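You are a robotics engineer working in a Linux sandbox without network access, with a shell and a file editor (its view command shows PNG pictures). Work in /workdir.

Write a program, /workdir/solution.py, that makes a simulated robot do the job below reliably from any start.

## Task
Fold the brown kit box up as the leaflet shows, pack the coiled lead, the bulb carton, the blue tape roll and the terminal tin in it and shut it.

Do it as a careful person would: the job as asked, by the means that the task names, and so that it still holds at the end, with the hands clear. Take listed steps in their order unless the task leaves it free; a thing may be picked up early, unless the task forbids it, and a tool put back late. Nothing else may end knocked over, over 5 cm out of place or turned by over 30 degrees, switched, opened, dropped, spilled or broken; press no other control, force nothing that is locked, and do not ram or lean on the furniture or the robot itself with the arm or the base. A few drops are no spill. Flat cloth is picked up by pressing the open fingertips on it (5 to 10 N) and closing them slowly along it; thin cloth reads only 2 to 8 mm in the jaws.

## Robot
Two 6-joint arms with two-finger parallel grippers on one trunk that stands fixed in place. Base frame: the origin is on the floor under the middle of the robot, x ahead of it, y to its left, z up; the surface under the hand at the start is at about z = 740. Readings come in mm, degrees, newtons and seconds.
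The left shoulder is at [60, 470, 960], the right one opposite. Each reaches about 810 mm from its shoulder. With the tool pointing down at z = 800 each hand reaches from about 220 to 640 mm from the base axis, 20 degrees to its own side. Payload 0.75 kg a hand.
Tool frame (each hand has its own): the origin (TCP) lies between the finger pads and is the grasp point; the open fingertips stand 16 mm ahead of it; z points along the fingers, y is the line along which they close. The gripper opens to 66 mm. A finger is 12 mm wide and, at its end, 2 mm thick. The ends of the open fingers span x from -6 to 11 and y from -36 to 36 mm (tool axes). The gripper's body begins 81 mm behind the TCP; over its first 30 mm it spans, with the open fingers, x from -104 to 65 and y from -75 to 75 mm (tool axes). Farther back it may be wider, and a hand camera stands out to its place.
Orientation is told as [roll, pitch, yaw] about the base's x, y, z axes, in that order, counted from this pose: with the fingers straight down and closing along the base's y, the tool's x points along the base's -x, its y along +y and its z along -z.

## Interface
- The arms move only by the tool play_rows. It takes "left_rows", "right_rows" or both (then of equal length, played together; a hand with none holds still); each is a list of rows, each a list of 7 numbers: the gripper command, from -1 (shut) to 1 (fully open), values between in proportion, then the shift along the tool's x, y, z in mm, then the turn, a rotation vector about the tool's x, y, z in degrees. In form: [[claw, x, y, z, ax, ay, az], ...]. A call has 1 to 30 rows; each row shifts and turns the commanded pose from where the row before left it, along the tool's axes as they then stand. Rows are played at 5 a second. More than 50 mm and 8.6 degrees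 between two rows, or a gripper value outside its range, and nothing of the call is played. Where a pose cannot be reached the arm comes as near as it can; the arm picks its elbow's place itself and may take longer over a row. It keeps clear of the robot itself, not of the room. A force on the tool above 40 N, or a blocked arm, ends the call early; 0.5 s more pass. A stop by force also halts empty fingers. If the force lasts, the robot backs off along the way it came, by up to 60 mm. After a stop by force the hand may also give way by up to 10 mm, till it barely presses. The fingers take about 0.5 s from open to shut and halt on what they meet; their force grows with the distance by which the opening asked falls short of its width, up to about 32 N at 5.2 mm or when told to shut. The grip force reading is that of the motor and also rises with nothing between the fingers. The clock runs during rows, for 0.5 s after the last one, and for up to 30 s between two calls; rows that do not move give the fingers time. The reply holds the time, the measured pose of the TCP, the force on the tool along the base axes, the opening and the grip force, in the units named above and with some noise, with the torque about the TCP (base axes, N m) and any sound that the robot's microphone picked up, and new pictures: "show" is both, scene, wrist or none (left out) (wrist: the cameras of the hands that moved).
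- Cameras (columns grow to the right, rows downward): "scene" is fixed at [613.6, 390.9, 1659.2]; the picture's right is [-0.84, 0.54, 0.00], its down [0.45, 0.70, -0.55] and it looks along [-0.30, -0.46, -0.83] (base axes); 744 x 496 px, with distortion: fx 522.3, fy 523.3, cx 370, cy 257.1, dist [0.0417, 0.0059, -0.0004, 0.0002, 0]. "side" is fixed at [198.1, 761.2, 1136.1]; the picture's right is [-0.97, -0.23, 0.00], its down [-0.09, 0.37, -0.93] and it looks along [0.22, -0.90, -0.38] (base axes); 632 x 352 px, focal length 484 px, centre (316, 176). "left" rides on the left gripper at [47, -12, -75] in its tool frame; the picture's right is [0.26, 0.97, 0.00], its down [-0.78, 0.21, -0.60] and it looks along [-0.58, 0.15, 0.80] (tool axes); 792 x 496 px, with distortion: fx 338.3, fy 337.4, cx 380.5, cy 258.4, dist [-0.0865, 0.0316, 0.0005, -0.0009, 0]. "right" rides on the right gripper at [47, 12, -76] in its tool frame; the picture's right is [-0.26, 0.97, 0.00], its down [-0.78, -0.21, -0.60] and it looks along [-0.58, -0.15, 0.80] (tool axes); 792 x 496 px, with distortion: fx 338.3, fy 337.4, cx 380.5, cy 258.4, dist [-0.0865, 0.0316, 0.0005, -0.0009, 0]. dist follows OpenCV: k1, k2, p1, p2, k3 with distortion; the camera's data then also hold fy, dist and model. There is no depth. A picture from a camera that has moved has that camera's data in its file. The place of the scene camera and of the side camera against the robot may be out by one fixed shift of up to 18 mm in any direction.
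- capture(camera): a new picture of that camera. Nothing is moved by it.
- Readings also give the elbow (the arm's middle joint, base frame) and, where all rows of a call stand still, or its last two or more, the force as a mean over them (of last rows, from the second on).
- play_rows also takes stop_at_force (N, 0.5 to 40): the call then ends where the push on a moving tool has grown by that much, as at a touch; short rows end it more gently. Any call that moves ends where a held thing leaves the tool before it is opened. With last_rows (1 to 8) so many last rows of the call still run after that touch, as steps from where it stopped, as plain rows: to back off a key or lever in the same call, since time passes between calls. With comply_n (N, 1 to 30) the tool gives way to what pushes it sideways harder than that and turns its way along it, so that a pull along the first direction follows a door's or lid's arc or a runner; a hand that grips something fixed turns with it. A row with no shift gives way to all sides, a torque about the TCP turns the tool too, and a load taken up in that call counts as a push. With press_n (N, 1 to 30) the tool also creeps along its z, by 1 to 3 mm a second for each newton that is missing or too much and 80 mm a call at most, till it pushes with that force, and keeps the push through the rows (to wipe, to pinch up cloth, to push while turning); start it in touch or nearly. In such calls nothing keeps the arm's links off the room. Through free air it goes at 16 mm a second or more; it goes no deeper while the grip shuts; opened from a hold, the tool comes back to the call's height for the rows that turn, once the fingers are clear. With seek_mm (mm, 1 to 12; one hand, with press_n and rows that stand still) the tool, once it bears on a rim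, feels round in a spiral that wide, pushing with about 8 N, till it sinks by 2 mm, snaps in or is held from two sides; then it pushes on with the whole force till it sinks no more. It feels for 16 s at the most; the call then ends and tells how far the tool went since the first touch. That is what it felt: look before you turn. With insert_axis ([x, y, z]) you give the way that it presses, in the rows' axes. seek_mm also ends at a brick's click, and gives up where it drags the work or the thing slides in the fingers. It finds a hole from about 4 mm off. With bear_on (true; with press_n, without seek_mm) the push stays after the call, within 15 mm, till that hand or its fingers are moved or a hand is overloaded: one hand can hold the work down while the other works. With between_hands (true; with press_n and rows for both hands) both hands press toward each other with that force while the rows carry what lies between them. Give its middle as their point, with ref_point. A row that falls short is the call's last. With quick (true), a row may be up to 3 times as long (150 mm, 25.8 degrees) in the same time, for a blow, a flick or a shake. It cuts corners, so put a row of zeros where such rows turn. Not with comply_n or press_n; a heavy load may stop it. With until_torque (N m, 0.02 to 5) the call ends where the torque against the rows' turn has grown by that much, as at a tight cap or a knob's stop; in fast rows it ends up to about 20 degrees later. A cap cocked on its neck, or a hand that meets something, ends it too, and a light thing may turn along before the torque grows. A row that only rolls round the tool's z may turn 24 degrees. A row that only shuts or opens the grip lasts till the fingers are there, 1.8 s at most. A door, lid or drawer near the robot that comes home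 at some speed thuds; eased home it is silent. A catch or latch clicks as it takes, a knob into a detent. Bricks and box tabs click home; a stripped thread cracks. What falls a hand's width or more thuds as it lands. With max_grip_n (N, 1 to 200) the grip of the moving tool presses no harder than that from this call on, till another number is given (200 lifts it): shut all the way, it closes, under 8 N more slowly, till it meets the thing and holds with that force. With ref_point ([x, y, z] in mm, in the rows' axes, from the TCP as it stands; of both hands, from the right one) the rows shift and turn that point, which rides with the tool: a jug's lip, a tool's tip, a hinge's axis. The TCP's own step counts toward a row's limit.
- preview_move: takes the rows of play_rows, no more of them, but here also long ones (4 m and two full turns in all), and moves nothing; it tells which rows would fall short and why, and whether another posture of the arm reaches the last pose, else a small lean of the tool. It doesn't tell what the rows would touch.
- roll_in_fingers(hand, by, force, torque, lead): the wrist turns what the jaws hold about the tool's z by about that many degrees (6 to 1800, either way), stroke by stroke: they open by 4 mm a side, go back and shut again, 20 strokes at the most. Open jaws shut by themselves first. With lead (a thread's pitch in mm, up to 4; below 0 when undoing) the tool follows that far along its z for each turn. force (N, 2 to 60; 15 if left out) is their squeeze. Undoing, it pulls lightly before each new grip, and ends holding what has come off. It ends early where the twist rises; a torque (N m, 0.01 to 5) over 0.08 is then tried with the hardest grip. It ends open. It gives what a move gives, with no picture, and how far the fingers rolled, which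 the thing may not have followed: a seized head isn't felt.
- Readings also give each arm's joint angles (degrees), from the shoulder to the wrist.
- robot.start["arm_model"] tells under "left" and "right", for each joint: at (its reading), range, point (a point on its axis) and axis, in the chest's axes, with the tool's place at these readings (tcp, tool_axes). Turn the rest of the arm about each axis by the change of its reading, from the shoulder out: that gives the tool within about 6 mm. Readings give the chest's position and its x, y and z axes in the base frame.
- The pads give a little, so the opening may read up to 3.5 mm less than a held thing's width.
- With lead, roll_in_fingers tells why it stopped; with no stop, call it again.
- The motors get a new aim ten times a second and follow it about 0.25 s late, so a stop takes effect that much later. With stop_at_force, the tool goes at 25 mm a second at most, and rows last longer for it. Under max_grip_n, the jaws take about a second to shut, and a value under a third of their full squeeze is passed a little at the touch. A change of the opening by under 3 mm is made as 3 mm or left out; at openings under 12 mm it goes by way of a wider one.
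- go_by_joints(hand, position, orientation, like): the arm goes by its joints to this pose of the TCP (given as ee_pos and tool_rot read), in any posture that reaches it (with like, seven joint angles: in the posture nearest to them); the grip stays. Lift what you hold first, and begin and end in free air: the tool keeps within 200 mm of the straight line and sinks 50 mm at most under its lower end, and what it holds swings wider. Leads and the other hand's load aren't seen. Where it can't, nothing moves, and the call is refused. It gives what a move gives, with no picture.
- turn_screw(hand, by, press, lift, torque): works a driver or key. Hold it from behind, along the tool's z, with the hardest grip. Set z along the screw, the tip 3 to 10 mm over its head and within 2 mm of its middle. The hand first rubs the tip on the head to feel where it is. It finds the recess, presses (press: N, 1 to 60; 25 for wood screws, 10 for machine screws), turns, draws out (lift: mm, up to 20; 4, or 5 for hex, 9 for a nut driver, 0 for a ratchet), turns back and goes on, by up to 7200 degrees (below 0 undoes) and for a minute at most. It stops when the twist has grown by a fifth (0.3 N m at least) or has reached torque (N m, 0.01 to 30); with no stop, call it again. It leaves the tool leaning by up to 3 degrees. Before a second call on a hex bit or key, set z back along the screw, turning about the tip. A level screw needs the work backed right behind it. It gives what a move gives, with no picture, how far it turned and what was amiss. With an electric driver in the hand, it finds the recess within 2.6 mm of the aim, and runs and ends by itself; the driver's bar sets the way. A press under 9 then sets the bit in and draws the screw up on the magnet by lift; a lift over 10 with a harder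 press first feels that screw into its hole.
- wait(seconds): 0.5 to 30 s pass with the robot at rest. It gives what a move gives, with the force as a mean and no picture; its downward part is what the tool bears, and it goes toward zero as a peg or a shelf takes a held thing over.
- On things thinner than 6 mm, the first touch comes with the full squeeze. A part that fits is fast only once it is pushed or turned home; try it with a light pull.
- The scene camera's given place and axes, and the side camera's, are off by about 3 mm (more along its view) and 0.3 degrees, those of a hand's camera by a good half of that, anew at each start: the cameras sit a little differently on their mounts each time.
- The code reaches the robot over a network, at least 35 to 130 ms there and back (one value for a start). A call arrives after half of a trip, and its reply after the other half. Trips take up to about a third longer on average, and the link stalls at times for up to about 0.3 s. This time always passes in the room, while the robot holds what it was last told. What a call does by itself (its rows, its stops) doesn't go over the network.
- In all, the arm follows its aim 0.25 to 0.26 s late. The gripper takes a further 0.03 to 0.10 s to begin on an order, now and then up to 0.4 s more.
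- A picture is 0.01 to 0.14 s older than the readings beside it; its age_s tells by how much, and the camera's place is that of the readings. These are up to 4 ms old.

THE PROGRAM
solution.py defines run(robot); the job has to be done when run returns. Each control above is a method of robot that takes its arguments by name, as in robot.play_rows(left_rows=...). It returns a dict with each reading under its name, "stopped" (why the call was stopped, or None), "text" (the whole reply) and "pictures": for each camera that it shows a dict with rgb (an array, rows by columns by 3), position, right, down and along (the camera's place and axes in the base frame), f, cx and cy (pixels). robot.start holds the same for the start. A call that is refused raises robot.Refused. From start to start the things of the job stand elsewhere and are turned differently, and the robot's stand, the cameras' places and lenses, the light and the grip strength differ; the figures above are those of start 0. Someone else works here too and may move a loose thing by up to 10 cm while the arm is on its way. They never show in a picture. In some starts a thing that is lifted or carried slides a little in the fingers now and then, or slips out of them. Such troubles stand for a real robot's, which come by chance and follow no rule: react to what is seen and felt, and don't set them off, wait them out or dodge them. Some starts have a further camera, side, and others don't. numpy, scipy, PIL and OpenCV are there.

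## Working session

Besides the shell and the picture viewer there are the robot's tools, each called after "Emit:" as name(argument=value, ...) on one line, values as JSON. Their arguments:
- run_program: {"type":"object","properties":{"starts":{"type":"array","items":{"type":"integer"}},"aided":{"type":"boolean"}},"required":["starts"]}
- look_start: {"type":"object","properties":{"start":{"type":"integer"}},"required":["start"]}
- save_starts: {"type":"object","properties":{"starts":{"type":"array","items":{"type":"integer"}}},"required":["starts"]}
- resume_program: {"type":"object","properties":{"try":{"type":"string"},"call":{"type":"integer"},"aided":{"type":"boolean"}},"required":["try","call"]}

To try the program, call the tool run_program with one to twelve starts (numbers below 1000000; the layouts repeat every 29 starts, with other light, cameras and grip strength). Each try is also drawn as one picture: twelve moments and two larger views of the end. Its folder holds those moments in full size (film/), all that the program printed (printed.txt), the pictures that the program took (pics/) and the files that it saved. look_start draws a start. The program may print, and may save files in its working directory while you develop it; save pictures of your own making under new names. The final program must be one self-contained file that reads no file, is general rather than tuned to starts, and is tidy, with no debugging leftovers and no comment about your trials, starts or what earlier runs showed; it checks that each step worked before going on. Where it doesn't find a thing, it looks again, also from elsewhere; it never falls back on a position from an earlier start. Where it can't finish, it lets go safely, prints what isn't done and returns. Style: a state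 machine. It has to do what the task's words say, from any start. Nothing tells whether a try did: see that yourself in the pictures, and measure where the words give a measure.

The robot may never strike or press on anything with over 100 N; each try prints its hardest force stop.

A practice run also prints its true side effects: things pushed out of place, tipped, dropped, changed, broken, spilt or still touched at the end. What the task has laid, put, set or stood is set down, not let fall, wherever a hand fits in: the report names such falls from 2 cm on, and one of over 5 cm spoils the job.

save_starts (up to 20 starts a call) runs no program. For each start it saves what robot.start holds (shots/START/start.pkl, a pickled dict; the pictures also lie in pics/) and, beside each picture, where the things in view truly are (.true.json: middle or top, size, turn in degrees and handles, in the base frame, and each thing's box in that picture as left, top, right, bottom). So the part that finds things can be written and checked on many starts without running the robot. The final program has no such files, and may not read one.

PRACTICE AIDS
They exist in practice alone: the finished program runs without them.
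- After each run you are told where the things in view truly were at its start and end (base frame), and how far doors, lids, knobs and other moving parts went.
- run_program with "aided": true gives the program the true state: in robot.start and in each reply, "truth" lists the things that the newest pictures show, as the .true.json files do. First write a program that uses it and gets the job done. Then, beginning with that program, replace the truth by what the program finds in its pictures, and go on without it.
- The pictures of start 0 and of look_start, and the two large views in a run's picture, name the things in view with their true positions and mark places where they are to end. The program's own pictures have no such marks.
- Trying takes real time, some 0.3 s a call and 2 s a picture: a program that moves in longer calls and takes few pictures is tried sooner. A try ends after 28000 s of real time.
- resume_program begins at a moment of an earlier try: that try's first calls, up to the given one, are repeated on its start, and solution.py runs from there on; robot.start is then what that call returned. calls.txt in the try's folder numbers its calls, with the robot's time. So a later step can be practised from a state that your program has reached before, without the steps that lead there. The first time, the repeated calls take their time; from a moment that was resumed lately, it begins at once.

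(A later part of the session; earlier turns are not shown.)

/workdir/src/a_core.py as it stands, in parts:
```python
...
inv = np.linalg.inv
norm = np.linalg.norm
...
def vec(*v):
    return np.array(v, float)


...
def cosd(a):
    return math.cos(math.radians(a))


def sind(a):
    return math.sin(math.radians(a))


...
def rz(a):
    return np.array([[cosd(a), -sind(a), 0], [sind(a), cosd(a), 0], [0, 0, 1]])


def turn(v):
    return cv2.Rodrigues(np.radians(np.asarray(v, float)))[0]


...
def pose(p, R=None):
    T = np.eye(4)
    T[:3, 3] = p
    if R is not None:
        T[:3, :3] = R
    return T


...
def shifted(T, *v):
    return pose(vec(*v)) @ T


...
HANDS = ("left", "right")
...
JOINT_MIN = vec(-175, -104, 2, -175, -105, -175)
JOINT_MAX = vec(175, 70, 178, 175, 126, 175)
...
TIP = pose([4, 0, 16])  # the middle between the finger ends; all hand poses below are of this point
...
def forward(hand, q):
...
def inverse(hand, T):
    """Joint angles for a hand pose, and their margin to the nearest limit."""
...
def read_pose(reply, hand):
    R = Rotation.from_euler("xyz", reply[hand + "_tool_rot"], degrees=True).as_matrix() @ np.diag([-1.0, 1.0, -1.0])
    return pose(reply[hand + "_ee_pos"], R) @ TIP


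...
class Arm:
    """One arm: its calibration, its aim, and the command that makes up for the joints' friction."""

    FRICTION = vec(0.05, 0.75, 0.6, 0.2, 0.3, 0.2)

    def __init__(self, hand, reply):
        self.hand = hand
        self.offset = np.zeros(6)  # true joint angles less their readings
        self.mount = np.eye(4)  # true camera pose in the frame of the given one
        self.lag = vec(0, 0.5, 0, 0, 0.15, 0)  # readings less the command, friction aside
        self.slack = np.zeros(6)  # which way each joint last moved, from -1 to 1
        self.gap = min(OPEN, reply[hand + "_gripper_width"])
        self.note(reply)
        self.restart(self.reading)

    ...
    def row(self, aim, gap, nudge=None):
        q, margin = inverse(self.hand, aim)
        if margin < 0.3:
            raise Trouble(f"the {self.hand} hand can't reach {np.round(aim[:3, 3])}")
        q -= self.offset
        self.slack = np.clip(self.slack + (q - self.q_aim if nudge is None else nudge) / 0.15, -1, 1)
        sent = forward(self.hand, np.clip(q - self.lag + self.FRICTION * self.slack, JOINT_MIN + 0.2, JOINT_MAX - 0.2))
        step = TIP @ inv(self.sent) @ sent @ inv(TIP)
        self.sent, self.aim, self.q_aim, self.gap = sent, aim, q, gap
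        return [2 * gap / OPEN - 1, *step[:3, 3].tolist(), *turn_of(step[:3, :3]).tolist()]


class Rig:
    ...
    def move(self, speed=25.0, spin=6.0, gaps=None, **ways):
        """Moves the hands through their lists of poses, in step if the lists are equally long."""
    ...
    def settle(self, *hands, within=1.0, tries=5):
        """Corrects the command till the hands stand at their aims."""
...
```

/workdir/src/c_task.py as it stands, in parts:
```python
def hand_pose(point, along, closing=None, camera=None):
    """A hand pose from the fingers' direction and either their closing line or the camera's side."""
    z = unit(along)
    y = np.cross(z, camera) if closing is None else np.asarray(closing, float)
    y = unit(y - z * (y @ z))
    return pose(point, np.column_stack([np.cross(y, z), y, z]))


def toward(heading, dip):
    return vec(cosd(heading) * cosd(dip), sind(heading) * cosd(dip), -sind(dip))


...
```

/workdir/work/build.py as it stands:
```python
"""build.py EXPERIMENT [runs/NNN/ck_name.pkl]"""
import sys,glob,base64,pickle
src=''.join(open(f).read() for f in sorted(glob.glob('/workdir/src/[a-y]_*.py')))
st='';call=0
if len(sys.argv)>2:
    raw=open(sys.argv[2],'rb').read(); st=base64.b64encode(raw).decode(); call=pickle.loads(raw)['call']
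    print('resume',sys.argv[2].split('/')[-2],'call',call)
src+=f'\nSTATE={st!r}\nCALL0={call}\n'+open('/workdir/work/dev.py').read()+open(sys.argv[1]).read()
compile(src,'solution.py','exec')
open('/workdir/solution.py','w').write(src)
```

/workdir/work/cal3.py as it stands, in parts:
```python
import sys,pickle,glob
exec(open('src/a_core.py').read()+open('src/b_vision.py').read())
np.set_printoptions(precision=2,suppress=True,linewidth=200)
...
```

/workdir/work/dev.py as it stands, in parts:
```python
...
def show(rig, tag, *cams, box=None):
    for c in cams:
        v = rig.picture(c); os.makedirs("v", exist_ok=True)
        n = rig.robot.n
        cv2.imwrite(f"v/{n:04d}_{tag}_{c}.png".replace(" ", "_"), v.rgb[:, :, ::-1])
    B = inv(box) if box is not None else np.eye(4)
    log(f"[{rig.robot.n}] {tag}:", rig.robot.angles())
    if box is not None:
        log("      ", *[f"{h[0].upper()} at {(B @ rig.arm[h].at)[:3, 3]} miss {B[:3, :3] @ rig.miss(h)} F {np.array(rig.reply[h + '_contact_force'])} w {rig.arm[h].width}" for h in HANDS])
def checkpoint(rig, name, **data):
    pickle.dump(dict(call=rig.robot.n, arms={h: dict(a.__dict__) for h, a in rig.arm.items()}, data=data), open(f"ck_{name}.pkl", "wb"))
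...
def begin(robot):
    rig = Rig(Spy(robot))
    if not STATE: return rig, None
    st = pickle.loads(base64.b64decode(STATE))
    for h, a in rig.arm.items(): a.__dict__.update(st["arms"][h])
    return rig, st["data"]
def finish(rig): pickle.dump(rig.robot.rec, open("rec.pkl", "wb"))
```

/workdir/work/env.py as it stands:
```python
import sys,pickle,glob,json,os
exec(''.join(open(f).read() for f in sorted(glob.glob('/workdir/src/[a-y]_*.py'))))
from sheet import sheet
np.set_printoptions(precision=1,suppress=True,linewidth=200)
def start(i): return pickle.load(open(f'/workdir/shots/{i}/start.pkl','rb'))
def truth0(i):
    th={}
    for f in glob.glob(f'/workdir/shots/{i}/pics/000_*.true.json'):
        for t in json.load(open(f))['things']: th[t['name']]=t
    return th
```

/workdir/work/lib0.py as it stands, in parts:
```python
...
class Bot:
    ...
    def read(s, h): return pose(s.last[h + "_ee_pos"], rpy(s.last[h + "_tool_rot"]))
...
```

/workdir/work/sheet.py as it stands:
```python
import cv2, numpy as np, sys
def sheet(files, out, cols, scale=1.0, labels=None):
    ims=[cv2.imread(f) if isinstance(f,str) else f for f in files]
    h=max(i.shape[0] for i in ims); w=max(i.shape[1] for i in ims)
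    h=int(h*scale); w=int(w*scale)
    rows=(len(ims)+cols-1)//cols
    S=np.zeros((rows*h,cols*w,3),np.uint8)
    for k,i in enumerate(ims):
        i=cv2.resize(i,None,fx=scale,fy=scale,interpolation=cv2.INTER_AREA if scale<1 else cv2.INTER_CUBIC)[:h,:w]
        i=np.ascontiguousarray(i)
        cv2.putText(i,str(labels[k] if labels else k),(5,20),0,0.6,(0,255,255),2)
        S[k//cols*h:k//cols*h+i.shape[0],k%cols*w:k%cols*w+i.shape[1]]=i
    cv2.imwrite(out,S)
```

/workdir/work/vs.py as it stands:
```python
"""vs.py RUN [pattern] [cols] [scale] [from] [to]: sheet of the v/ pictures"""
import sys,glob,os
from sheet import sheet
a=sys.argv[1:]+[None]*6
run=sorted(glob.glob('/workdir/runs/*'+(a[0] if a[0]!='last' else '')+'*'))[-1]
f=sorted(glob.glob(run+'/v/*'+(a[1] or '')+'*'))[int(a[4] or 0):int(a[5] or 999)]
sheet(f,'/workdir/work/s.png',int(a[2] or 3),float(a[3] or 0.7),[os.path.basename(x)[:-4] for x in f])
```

```bash
cd /workdir; cat $(ls -d runs/*|tail -1)/dev.txt | sed 's/array//g'; python3 work/vs.py last "" 3 0.75 3
```

```text
[412.4  11.9 740. ] 0.22793894407371465 [118, 111, 90, 93, 123, 117, 87, 135, 118, 112] (([-0.4,  0.1,  0. ,  0.8,  0.3,  1.2]), ([1.8, 1.4, 2.9])) (([ 0.7,  0.1,  0.2, -0.3, -1.4, -0.9]), ([ 0.4, -1.2,  0.3]))
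CHECKPOINT cal 33
[34] above: box [413.0, 9.0, 741.0] 179.0 tilt 0 | 
       L at [  86.8 -387.1  250.1] miss [-0.5 -0.6 10.4] F [ 1.5 -0.6 -0.3] w 66.0 R at [30.  20.5 17. ] miss [-0.   0.5  2. ] F [-0.2 -1.   3.5] w 0.0
[35] settled: box [413.0, 9.0, 741.0] 179.0 tilt 0 | 
       L at [  86.8 -387.1  250.2] miss [-0.5 -0.6 10.5] F [ 0.3 -0.6 -1.2] w 66.0 R at [29.9 20.3 14.6] miss [-0.1  0.3 -0.4] F [ 0.5 -0.5  2.9] w 0.0
[36] z8: box [413.0, 9.0, 741.0] 179.0 tilt 0 | 
       L at [  86.8 -387.1  250.2] miss [-0.5 -0.6 10.5] F [ 1.5 -1.  -0.6] w 66.0 R at [30.8 20.6  7.8] miss [ 0.8  0.6 -0.2] F [-1.5 -2.8  2.9] w 0.0
[37] z4: box [413.0, 9.0, 741.0] 179.0 tilt 0 | 
       L at [  86.8 -387.1  250.2] miss [-0.5 -0.6 10.5] F [ 1.  -0.4  0. ] w 66.0 R at [31.5 21.2  2.8] miss [ 1.5  1.2 -1.2] F [-5.  -6.5  3.3] w 0.0
[38] z2: box [413.0, 9.0, 741.0] 179.0 tilt 0 | 
       L at [  86.8 -387.   250.3] miss [-0.5 -0.5 10.6] F [ 1.7 -0.6 -0.7] w 66.0 R at [30.9 20.5  2.5] miss [0.9 0.5 0.5] F [-4.3 -5.5  4.4] w 0.0
[39] z0: box [414.0, 10.0, 741.0] 179.0 tilt 0 | 
       L at [  86.7 -387.   250.3] miss [-0.5 -0.5 10.6] F [ 1.  -0.2 -0.5] w 66.0 R at [29.6 19.4  2.4] miss [-0.4 -0.6  2.4] F [-4.  -6.2  4.8] w 0.0
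[40] z-2: box [415.0, 11.0, 741.0] 179.0 tilt 0 | 
       L at [  86.7 -387.   250.3] miss [-0.5 -0.5 10.6] F [ 0.7  0.4 -1. ] w 66.0 R at [28.6 17.9  2.3] miss [-1.4 -2.1  4.3] F [-4.5 -6.1  6.2] w 0.0
[41] z-4: box [416.0, 13.0, 741.0] 179.0 tilt 0 | 
       L at [  86.7 -387.   250.4] miss [-0.5 -0.5 10.7] F [ 1.7 -0.2 -0.8] w 66.0 R at [26.8 16.1  2.4] miss [-3.2 -3.9  6.4] F [-3.3 -3.5  5.7] w 0.0
[42] z-8: box [418.0, 15.0, 741.0] 179.0 tilt 0 | RS=0
       L at [  86.7 -387.   250.4] miss [-0.5 -0.5 10.7] F [ 2.  -0.4 -0.1] w 66.0 R at [25.1 13.6  2. ] miss [-4.9 -6.4 10. ] F [-5.7 -6.6 10.4] w 0.0
CHECKPOINT held 42
[50] ready: box [419.0, 16.0, 741.0] 179.0 tilt 0 | RS=0
       L at [  -0.6 -194.9   44.7] miss [-0.6  0.   1. ] F [-2.4  0.8  3. ] w 66.0 R at [24.4 12.6  2. ] miss [-5.6 -7.4 10. ] F [-3.6 -3.9  8.7] w 0.0
[51] y-210: box [419.0, 16.0, 741.0] 179.0 tilt 0 | RS=0
       L at [  -0.8 -188.8   35.9] miss [-0.8  1.1  2.2] F [-5.7  1.7  4.2] w 66.0 R at [24.4 12.5  2. ] miss [-5.6 -7.5 10. ] F [-2.9 -4.1  8.9] w 0.0
[52] y-208: box [419.0, 16.0, 741.0] 179.0 tilt 0 | RS=0
       L at [  -1.  -186.6   31.8] miss [-1.   1.3  2.1] F [-5.4  2.7  2.9] w 66.0 R at [24.4 12.5  2.1] miss [-5.6 -7.5 10.1] F [-2.6 -4.   9.3] w 0.0
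[53] y-205: box [419.0, 16.0, 741.0] 179.0 tilt 0 | RS=0
       L at [  -0.6 -184.1   28.7] miss [-0.6  0.8  2. ] F [-5.4  2.7  5. ] w 66.0 R at [24.3 12.5  2.1] miss [-5.7 -7.5 10.1] F [-3.1 -3.1  8.7] w 0.0
[54] y-200: box [419.0, 16.0, 741.0] 179.0 tilt 0 | RS=0
       L at [  -2.8 -183.1   28.6] miss [-2.8 -3.2  1.9] F [-5.3  5.3  6.5] w 65.8 R at [24.1 12.2  2.1] miss [-5.9 -7.8 10.1] F [-1.6 -3.5  8.3] w 0.0
[56] y-195: box [419.0, 16.0, 741.0] 179.0 tilt 0 | RS=0
       L at [  -5.2 -180.4   28.6] miss [-5.2 -5.5  1.9] F [-5.   5.3  4.8] w 66.0 R at [24.1 12.2  2.1] miss [-5.9 -7.8 10.1] F [-3.7 -4.7  9.5] w 0.0
[58] y-190: box [419.0, 16.0, 741.0] 179.0 tilt 0 | RS=0
       L at [  -8.9 -179.9   28.8] miss [ -8.9 -10.    2.1] F [-4.1  7.8  7.6] w 66.0 R at [23.9 12.3  2. ] miss [-6.1 -7.7 10. ] F [-3.6 -4.8  9.3] w 0.0
[60] y-185: box [420.0, 15.0, 741.0] 178.0 tilt 0 | RS=0
       L at [ -12.8 -179.4   28.7] miss [-12.8 -14.4   2. ] F [-3.8 10.   8.3] w 66.0 R at [23.4 12.7  1.9] miss [-6.6 -7.3  9.9] F [-3.4 -4.8  8.6] w 0.0
[62] y-175: box [423.0, 11.0, 741.0] 176.0 tilt 0 | RS=0 RBE=0 FW=0
       L at [ -18.3 -175.6   28.7] miss [-18.3 -20.6   2. ] F [-3.9 12.7  8.5] w 66.0 R at [20.8 14.4  2.1] miss [-9.2 -5.6 10.1] F [-2.8 -6.2 10.5] w 0.0
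[65] up10: box [424.0, 10.0, 741.0] 176.0 tilt 0 | RS=0 RBE=0
       L at [   1.1 -153.3   37. ] miss [ 1.1  1.6 -1.6] F [ 5.4 -3.5 -6.5] w 66.0 R at [20.  15.1  2. ] miss [-10.   -4.9  10. ] F [-0.8 -5.3  8.8] w 0.0
[68] up30: box [424.0, 10.0, 741.0] 176.0 tilt 0 | RS=0 RBE=0
       L at [   1.1 -145.6   58.7] miss [ 1.1 -0.7  0. ] F [-1.1  0.  -5.7] w 66.0 R at [19.9 15.1  2. ] miss [-10.1  -4.9  10. ] F [-1.7 -3.6  8.4] w 0.0
[71] up50: box [424.0, 10.0, 741.0] 176.0 tilt 0 | RS=0 RBE=0
       L at [   0.3 -130.2   79.8] miss [ 0.3 -0.3  1.2] F [ 0.2  0.1 -4.9] w 66.0 R at [19.9 15.   2. ] miss [-10.1  -5.   10. ] F [-1.1 -3.6  9. ] w 0.0
```

View /workdir/work/s.png

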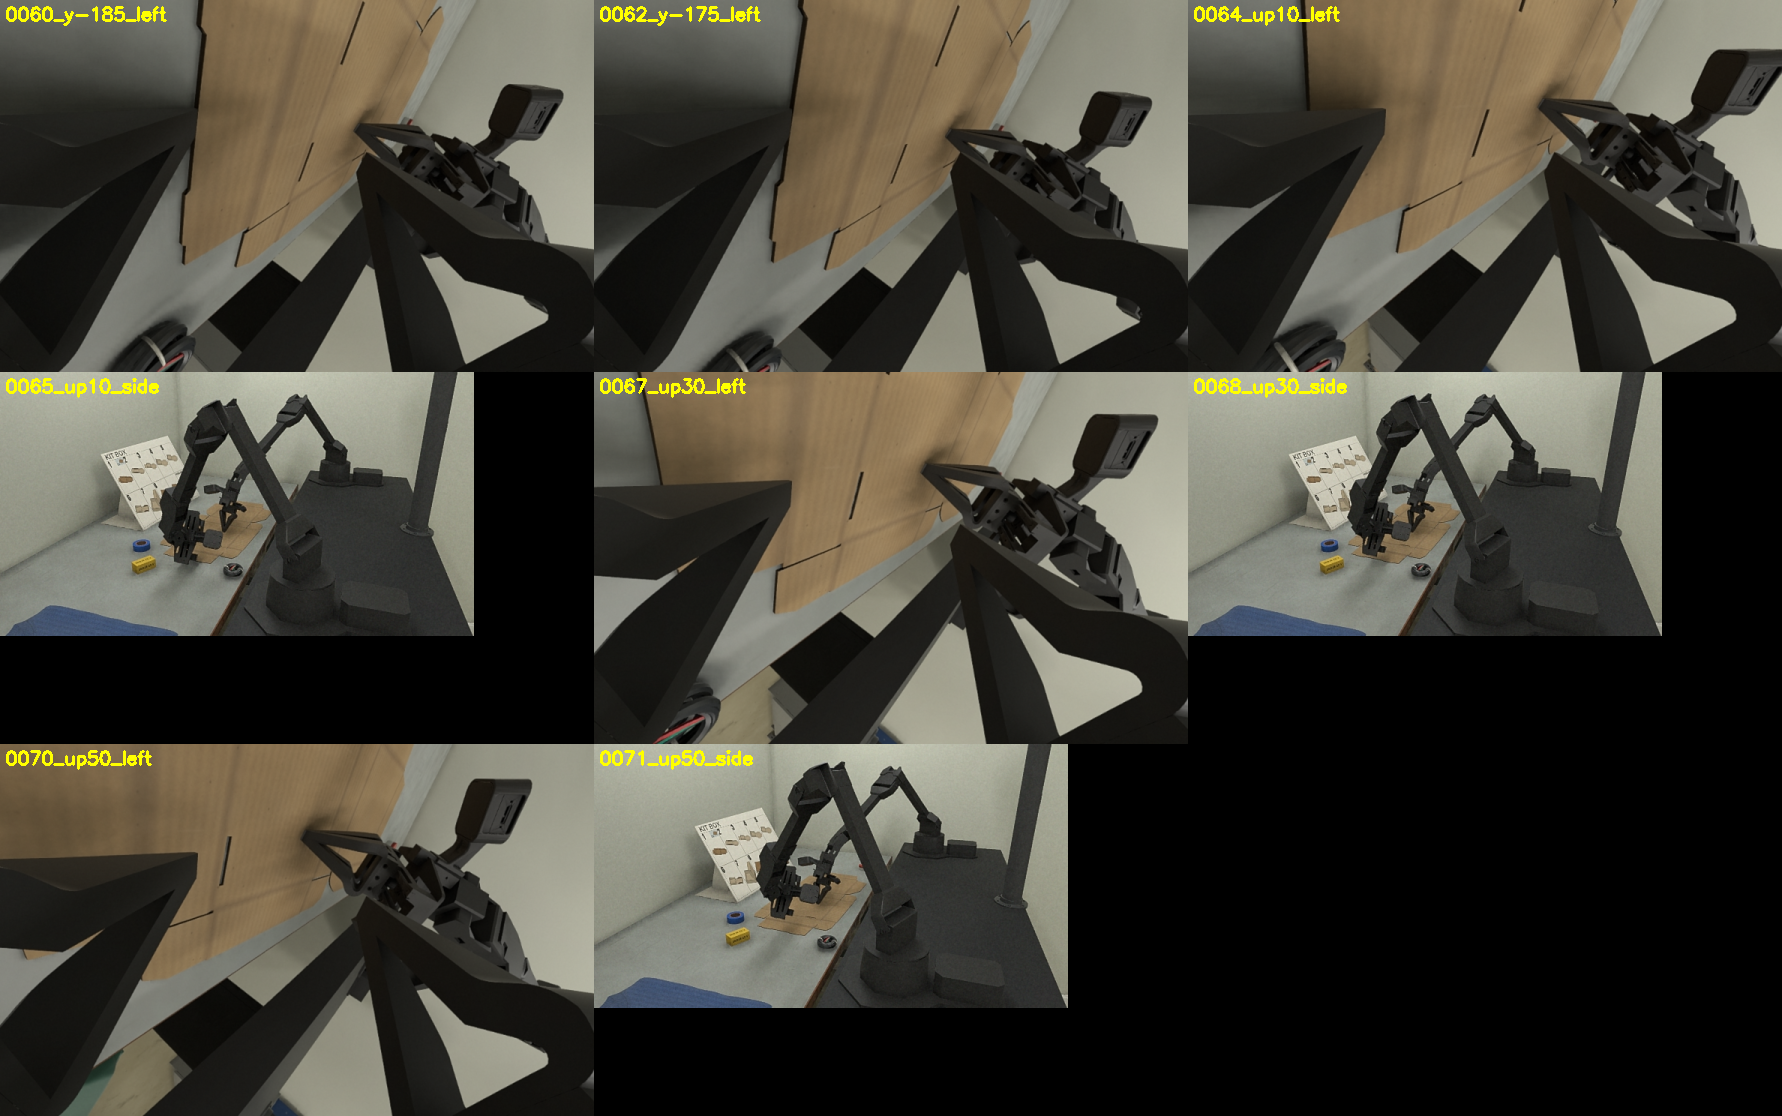

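```bash
cd /workdir; cat > work/stiff.py <<'E'
from env import *
np.set_printoptions(precision=2)
rec=pickle.load(open('runs/005_start5/rec.pkl','rb'))
st=start(5)
sent={h:read_pose(st,h)@inv(TIP) for h in HANDS}
def jac(h,q):
    T=forward(h,q); return np.stack([(forward(h,q+d*0.01)[:3,3]-T[:3,3])/0.01 for d in np.eye(6)],1)*57.3/1000
base={}
for n,k,kw,r in rec:
    if k!='play_rows': continue
    for h in HANDS:
        for row in kw.get(h+'_rows',[]): sent[h]=sent[h]@pose(row[1:4],turn(row[4:]))
        if h+'_rows' in kw and n>=36:
            qc=inverse(h,sent[h]@TIP)[0]; q=inverse(h,read_pose(r,h))[0]
            F=np.array(r[h+'_contact_force'])
            print(n,h[0],'e',q-qc,'JF',jac(h,q).T@F,'M',r[h+'_moment'])
E
python3 work/stiff.py
```

```text
36 r e [-0.04 -0.51 -0.15 -0.34  0.57  0.24] JF [-0.22 -0.96  0.32 -0.05  0.37 -0.01] M [-0.17, 0.1, 0.08]
37 r e [-0.01 -0.44  0.03 -0.47  0.75  0.54] JF [ 0.18 -0.06  2.21 -0.11  1.37 -0.02] M [-0.17, 0.12, 0.02]
38 r e [-0.02 -0.56 -0.   -0.51  0.88  0.47] JF [ 0.19 -0.94  1.39 -0.05  1.05 -0.01] M [-0.15, 0.15, 0.08]
39 r e [-0.02 -0.65 -0.05 -0.68  0.84  0.66] JF [-0.18 -1.09  1.39 -0.11  1.05 -0.02] M [-0.1, 0.15, 0.03]
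40 r e [-0.02 -0.69 -0.24 -0.7   0.98  0.69] JF [ 0.08 -1.84  1.04 -0.03  1.01 -0.01] M [-0.07, 0.1, 0.05]
41 r e [ 0.02 -0.83 -0.09 -0.82  0.38  0.83] JF [ 0.38 -2.18  0.09  0.08  0.53 -0.  ] M [-0.17, 0.12, 0.1]
42 r e [ 0.05 -0.97 -0.29 -1.08  0.61  1.19] JF [ 0.47 -4.01  0.12  0.1   0.92 -0.01] M [-0.15, 0.17, 0.1]
43 l e [-0.08  0.9  -0.75 -0.49  0.42 -0.02] JF [-1.91  0.57 -2.19  0.63 -1.76  0.01] M [-0.05, 0.11, -0.25]
44 l e [-0.15 -0.39  0.12 -0.51  0.45  0.02] JF [ 0.73 -0.57  1.6  -0.59  1.07 -0.01] M [-0.16, 0.09, -0.19]
45 l e [-0.19 -0.25 -0.7  -0.46  0.18  0.02] JF [-0.98 -0.62 -1.07  0.38 -0.37  0.  ] M [-0.18, 0.05, -0.22]
46 l e [-0.23  0.26  0.16 -0.28 -0.26 -0.04] JF [ 0.56  0.79  1.24 -0.48  0.2   0.  ] M [0.23, -0.11, 0.08]
47 l e [-0.27  0.81  0.03 -0.47  0.02  0.29] JF [ 0.63  2.43  1.72 -0.7  -0.43  0.02] M [0.19, -0.11, 0.2]
48 l e [-0.24  0.94 -0.82 -0.29  0.51  0.16] JF [-1.18  1.37 -1.32  0.45 -1.52  0.02] M [-0.17, 0.07, -0.23]
49 l e [-0.19 -0.63 -0.15  0.05  0.2   0.1 ] JF [ 0.35 -0.77  0.42 -0.14  0.65 -0.01] M [-0.25, 0.08, -0.06]
51 l e [-0.17 -0.56  0.13 -0.5   0.62  0.39] JF [ 0.94 -0.62  1.55 -0.57  1.14 -0.01] M [-0.18, 0.04, -0.23]
52 l e [-0.13 -0.54  0.14 -0.4   0.57  0.25] JF [ 0.52 -0.07  1.79 -0.69  0.8  -0.  ] M [-0.19, 0.08, -0.21]
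53 l e [-0.19 -0.58  0.27 -0.36  0.56  0.26] JF [ 0.54 -0.92  1.42 -0.53  1.1  -0.01] M [-0.13, 0.1, -0.23]
54 l e [-0.77 -0.69  0.45 -0.34  0.45  0.34] JF [-0.41 -1.44  1.37 -0.53  1.02 -0.01] M [-0.04, 0.17, -0.19]
55 l e [-1.1  -0.71  0.27 -0.66  0.31  0.28] JF [-0.49 -0.81  1.56 -0.61  0.74 -0.  ] M [-0.07, 0.06, -0.23]
57 l e [-1.81 -0.75  0.31 -0.57  0.26 -0.07] JF [-1.66 -2.04  0.94 -0.38  0.75 -0.01] M [0.1, 0.03, -0.22]
59 l e [-2.47 -0.78  0.31 -0.51  0.09 -0.23] JF [-2.58 -2.31  0.91 -0.38  0.56 -0.  ] M [0.13, 0.07, -0.2]
61 l e [-3.4  -0.79  0.25 -0.57 -0.04 -0.31] JF [-3.59 -2.28  1.18 -0.47  0.27  0.  ] M [0.22, 0.07, -0.23]
63 l e [ 0.23  1.1  -0.92 -0.19 -0.38  0.42] JF [-0.43  1.67 -1.09  0.39 -1.26  0.01] M [0.17, -0.11, 0.25]
66 l e [-0.21  0.92  0.13 -0.4   0.3   0.15] JF [ 0.35  2.68  1.67 -0.63 -0.58  0.02] M [-0.21, 0.08, -0.08]
69 l e [-0.17  0.78  0.52 -0.09  0.17  0.07] JF [-0.1   2.2   1.16 -0.45 -0.63  0.02] M [-0.22, 0.12, -0.09]
```

```bash
cd /workdir; python3 - <<'E'
s=open('src/a_core.py').read()
s=s.replace("""    FRICTION = vec(0.05, 0.75, 0.6, 0.2, 0.3, 0.2)
""","""    FRICTION = vec(0.05, 0.75, 0.6, 0.2, 0.3, 0.2)  # degrees of lag in each joint
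    STIFFNESS = vec(1.3, 5.5, 4.0, 0.4, 0.9, 0.3)  # N m a degree
""")
s=s.replace("""        self.gap = min(""","""        self.push = np.zeros(3)  # the force that the hand is to exert at its aim, in N
        self.gap = min(""")
s=s.replace("""        sent = forward(self.hand, np.clip(q - self.lag + self.FRICTION * self.slack, JOINT_MIN + 0.2, JOINT_MAX - 0.2))
""","""        lead = self.FRICTION * self.slack - self.lag
        if self.push.any():
            levers = np.array([forward(self.hand, q + d)[:3, 3] for d in np.eye(6) * 0.01]) - forward(self.hand, q)[:3, 3]
            lead += levers @ self.push * 5.73 / self.STIFFNESS
        sent = forward(self.hand, np.clip(q + lead, JOINT_MIN + 0.2, JOINT_MAX - 0.2))
""")
open('src/a_core.py','w').write(s)
s=open('work/dev.py').read()
s=s.replace("""for h in HANDS])
def checkpoint""","""for h in HANDS if norm((B @ rig.arm[h].at)[:3, 3]) < 330])
def checkpoint""")
open('work/dev.py','w').write(s)
E
cat > work/e4.py <<'E'
def run(robot):
    rig, d = begin(robot); box = d["box"]; L, R = rig.arm["left"], rig.arm["right"]
    hold = box @ hand_pose([10, 75, 1.5], toward(-110, 55), closing=[1, 0, 0])
    rig.move(gaps={"right": 50}, right=[shifted(hold, 0, 0, 120), shifted(hold, 0, 0, 10)]); rig.settle("right")
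    rig.move(speed=5, right=shifted(hold, 0, 0, 0)); show(rig, "touch", box=box)
    for f in (4, 8):
        R.push = vec(0, 0, -f); rig.move(right=hold); show(rig, f"press{f}", box=box)
    def low(x, z, dip=70):
        return box @ hand_pose([x, -45, z], toward(180, dip), closing=[-1, 0, 0]) @ pose([0, 33, 0])
    rig.move(left=[low(150, 100), low(150, 8)]); rig.settle("left")
    rig.move(speed=4, left=[low(145, 0.3), low(138, 0.3)]); show(rig, "ready", "left", box=box)
    checkpoint(rig, "ready", box=box)
    L.push = box[:3, :3] @ vec(-3, 0, 0); rig.move(left=low(138, 0.3)); show(rig, "push", box=box)
    def arc(a, r=51.5): return low(86.25 + r * cosd(a), 0.5 + r * sind(a))
    for a in (3, 6, 12, 20, 30):
        rig.move(speed=2, left=arc(a)); show(rig, f"a{a}", "left", box=box)
    L.push = vec(0, 0, 0)
    def back(a, r=35): return low(86.25 + r * cosd(a) + sind(a), 0.5 + r * sind(a) - cosd(a))
    prev = 45
    for a in (60, 90, 110, 130, 150):
        rig.move(speed=8, left=[back(b) for b in np.arange(prev, a + 1, 5)]); show(rig, f"fold{a}", "left", box=box)
        prev = max(10, a - 80)
        rig.move(speed=8, left=[back(b) for b in np.arange(a, prev - 1, -5)]); show(rig, f"free{a}", "left", box=box)
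    rig.robot.wait(seconds=20); show(rig, "later", "left", box=box)
    finish(rig)
E
python3 work/build.py work/e4.py runs/005_start5/ck_cal.pkl; head -35 runs/005_start5/calls.txt | tail -4;  cat > work/t.py <<'E'
from env import *
box=pose([412,12,740],rz(179))
print(inverse('right',box @ hand_pose([10, 75, 1.5], toward(-110, 55), closing=[1, 0, 0])))
for x,z in ((150,100),(150,0),(60,20)): print(inverse('left',box @ hand_pose([x, -45, z], toward(180, 70), closing=[-1, 0, 0]) @ pose([0, 33, 0])))
E
python3 work/t.py | sed 's/array//g'
```

```text
resume 005_start5 call 33
32 57.7 s capture
33 62.0 s play_rows
34 67.0 s play_rows
35 68.0 s play_rows
(([  44.9,   38.6,  103.5,   69. ,   14.5, -105.1]), np.float64(11.549127340507688))
(([ 68.9,  25.7,  94.4, -22.9,  54.3,  -9.6]), np.float64(44.34575824258527))
(([ 68.9,  37. ,  97.2, -28.5,  41.6,  -1.3]), np.float64(32.95826335061738))
(([ 59. ,  40.6,  85. , -23.8,  46. , -16.7]), np.float64(29.39736351275281))
```

```bash
cd /workdir; ls; ls work src runs; cat work/e4.py; cat work/dev.py; cat work/build.py
```

```text
pics
runs
shots
solution.py
src
start0
work
runs:
003_start5
004_start10
004_start12
004_start5
005_start5

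src:
a_core.py
b_vision.py
c_task.py

work:
a.png
build.py
cal.pkl
cal2.pkl
cal3.py
dev.py
e1.py
e2.py
e3.py
e4.py
env.py
errm.py
flat.py
fric.py
geo.py
lib0.py
ortho.py
plat.py
refine.py
s.png
sheet.py
stiff.py
t.py
template.png
tips.py
vs.py
def run(robot):
    rig, d = begin(robot); box = d["box"]; L, R = rig.arm["left"], rig.arm["right"]
    hold = box @ hand_pose([10, 75, 1.5], toward(-110, 55), closing=[1, 0, 0])
    rig.move(gaps={"right": 50}, right=[shifted(hold, 0, 0, 120), shifted(hold, 0, 0, 10)]); rig.settle("right")
    rig.move(speed=5, right=shifted(hold, 0, 0, 0)); show(rig, "touch", box=box)
    for f in (4, 8):
        R.push = vec(0, 0, -f); rig.move(right=hold); show(rig, f"press{f}", box=box)
    def low(x, z, dip=70):
        return box @ hand_pose([x, -45, z], toward(180, dip), closing=[-1, 0, 0]) @ pose([0, 33, 0])
    rig.move(left=[low(150, 100), low(150, 8)]); rig.settle("left")
    rig.move(speed=4, left=[low(145, 0.3), low(138, 0.3)]); show(rig, "ready", "left", box=box)
    checkpoint(rig, "ready", box=box)
    L.push = box[:3, :3] @ vec(-3, 0, 0); rig.move(left=low(138, 0.3)); show(rig, "push", box=box)
    def arc(a, r=51.5): return low(86.25 + r * cosd(a), 0.5 + r * sind(a))
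    for a in (3, 6, 12, 20, 30):
        rig.move(speed=2, left=arc(a)); show(rig, f"a{a}", "left", box=box)
    L.push = vec(0, 0, 0)
    def back(a, r=35): return low(86.25 + r * cosd(a) + sind(a), 0.5 + r * sind(a) - cosd(a))
    prev = 45
    for a in (60, 90, 110, 130, 150):
        rig.move(speed=8, left=[back(b) for b in np.arange(prev, a + 1, 5)]); show(rig, f"fold{a}", "left", box=box)
        prev = max(10, a - 80)
        rig.move(speed=8, left=[back(b) for b in np.arange(a, prev - 1, -5)]); show(rig, f"free{a}", "left", box=box)
    rig.robot.wait(seconds=20); show(rig, "later", "left", box=box)
    finish(rig)


# ================================================================ DEV
import pickle, os, base64, time
np.set_printoptions(precision=1, suppress=True, linewidth=200)
_LOG = open("dev.txt", "w")
def log(*a): print(*a, file=_LOG, flush=True)
ABBR = {"left side": "LS", "right side": "RS", "left front ear": "LFE", "right front ear": "RFE", "left back ear": "LBE", "right back ear": "RBE",
        "front wall": "FW", "wall top": "WT", "inner wall": "IW", "back wall": "BW", "lid": "LID", "lid flap": "FL", "left lid wing": "LW", "right lid wing": "RW"}
class Spy:
    def __init__(s, robot):
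        s.robot, s.start, s.n, s.th, s.rec = robot, robot.start, CALL0, {}, []
        s.Refused = robot.Refused
        s.see(robot.start)
    def see(s, r):
        for t in r.get("truth", []): s.th[t["name"]] = dict(t, n=s.n)
    def __getattr__(s, k):
        def f(**kw):
            r = getattr(s.robot, k)(**kw); s.n += 1; s.see(r)
            for key, val in r.items():
                if "sound" in key or "heard" in key: log("   SOUND", s.n, key, val)
            if r.get("stopped"): log("   STOPPED", s.n, r["stopped"])
            s.rec.append((s.n, k, kw, {a: b for a, b in r.items() if a != "pictures"}))
            return r
        return f
    def angles(s):
        t = s.th.get("brown kit box", {})
        return f"box {t.get('centre')} {t.get('yaw')} tilt {t.get('tilt')} | " + " ".join(f"{a}={s.th['brown kit box ' + n]['now']:.0f}" + ("" if s.th['brown kit box ' + n]['n'] == s.n else "?") for n, a in ABBR.items() if 'brown kit box ' + n in s.th and s.th['brown kit box ' + n]['now'])
def true_box(rig):
    t = rig.robot.th["brown kit box"]; return pose([*t["centre"][:2], TABLE_Z], rz(t["yaw"]))
def show(rig, tag, *cams, box=None):
    for c in cams:
        v = rig.picture(c); os.makedirs("v", exist_ok=True)
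        n = rig.robot.n
        cv2.imwrite(f"v/{n:04d}_{tag}_{c}.png".replace(" ", "_"), v.rgb[:, :, ::-1])
    B = inv(box) if box is not None else np.eye(4)
    log(f"[{rig.robot.n}] {tag}:", rig.robot.angles())
    if box is not None:
        log("      ", *[f"{h[0].upper()} at {(B @ rig.arm[h].at)[:3, 3]} miss {B[:3, :3] @ rig.miss(h)} F {np.array(rig.reply[h + '_contact_force'])} w {rig.arm[h].width}" for h in HANDS if norm((B @ rig.arm[h].at)[:3, 3]) < 330])
def checkpoint(rig, name, **data):
    pickle.dump(dict(call=rig.robot.n, arms={h: dict(a.__dict__) for h, a in rig.arm.items()}, data=data), open(f"ck_{name}.pkl", "wb"))
    log("CHECKPOINT", name, rig.robot.n)
def begin(robot):
    rig = Rig(Spy(robot))
    if not STATE: return rig, None
    st = pickle.loads(base64.b64decode(STATE))
    for h, a in rig.arm.items(): a.__dict__.update(st["arms"][h])
    return rig, st["data"]
def finish(rig): pickle.dump(rig.robot.rec, open("rec.pkl", "wb"))
"""build.py EXPERIMENT [runs/NNN/ck_name.pkl]"""
import sys,glob,base64,pickle
src=''.join(open(f).read() for f in sorted(glob.glob('/workdir/src/[a-y]_*.py')))
st='';call=0
if len(sys.argv)>2:
    raw=open(sys.argv[2],'rb').read(); st=base64.b64encode(raw).decode(); call=pickle.loads(raw)['call']
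    print('resume',sys.argv[2].split('/')[-2],'call',call)
src+=f'\nSTATE={st!r}\nCALL0={call}\n'+open('/workdir/work/dev.py').read()+open(sys.argv[1]).read()
compile(src,'solution.py','exec')
open('/workdir/solution.py','w').write(src)
```

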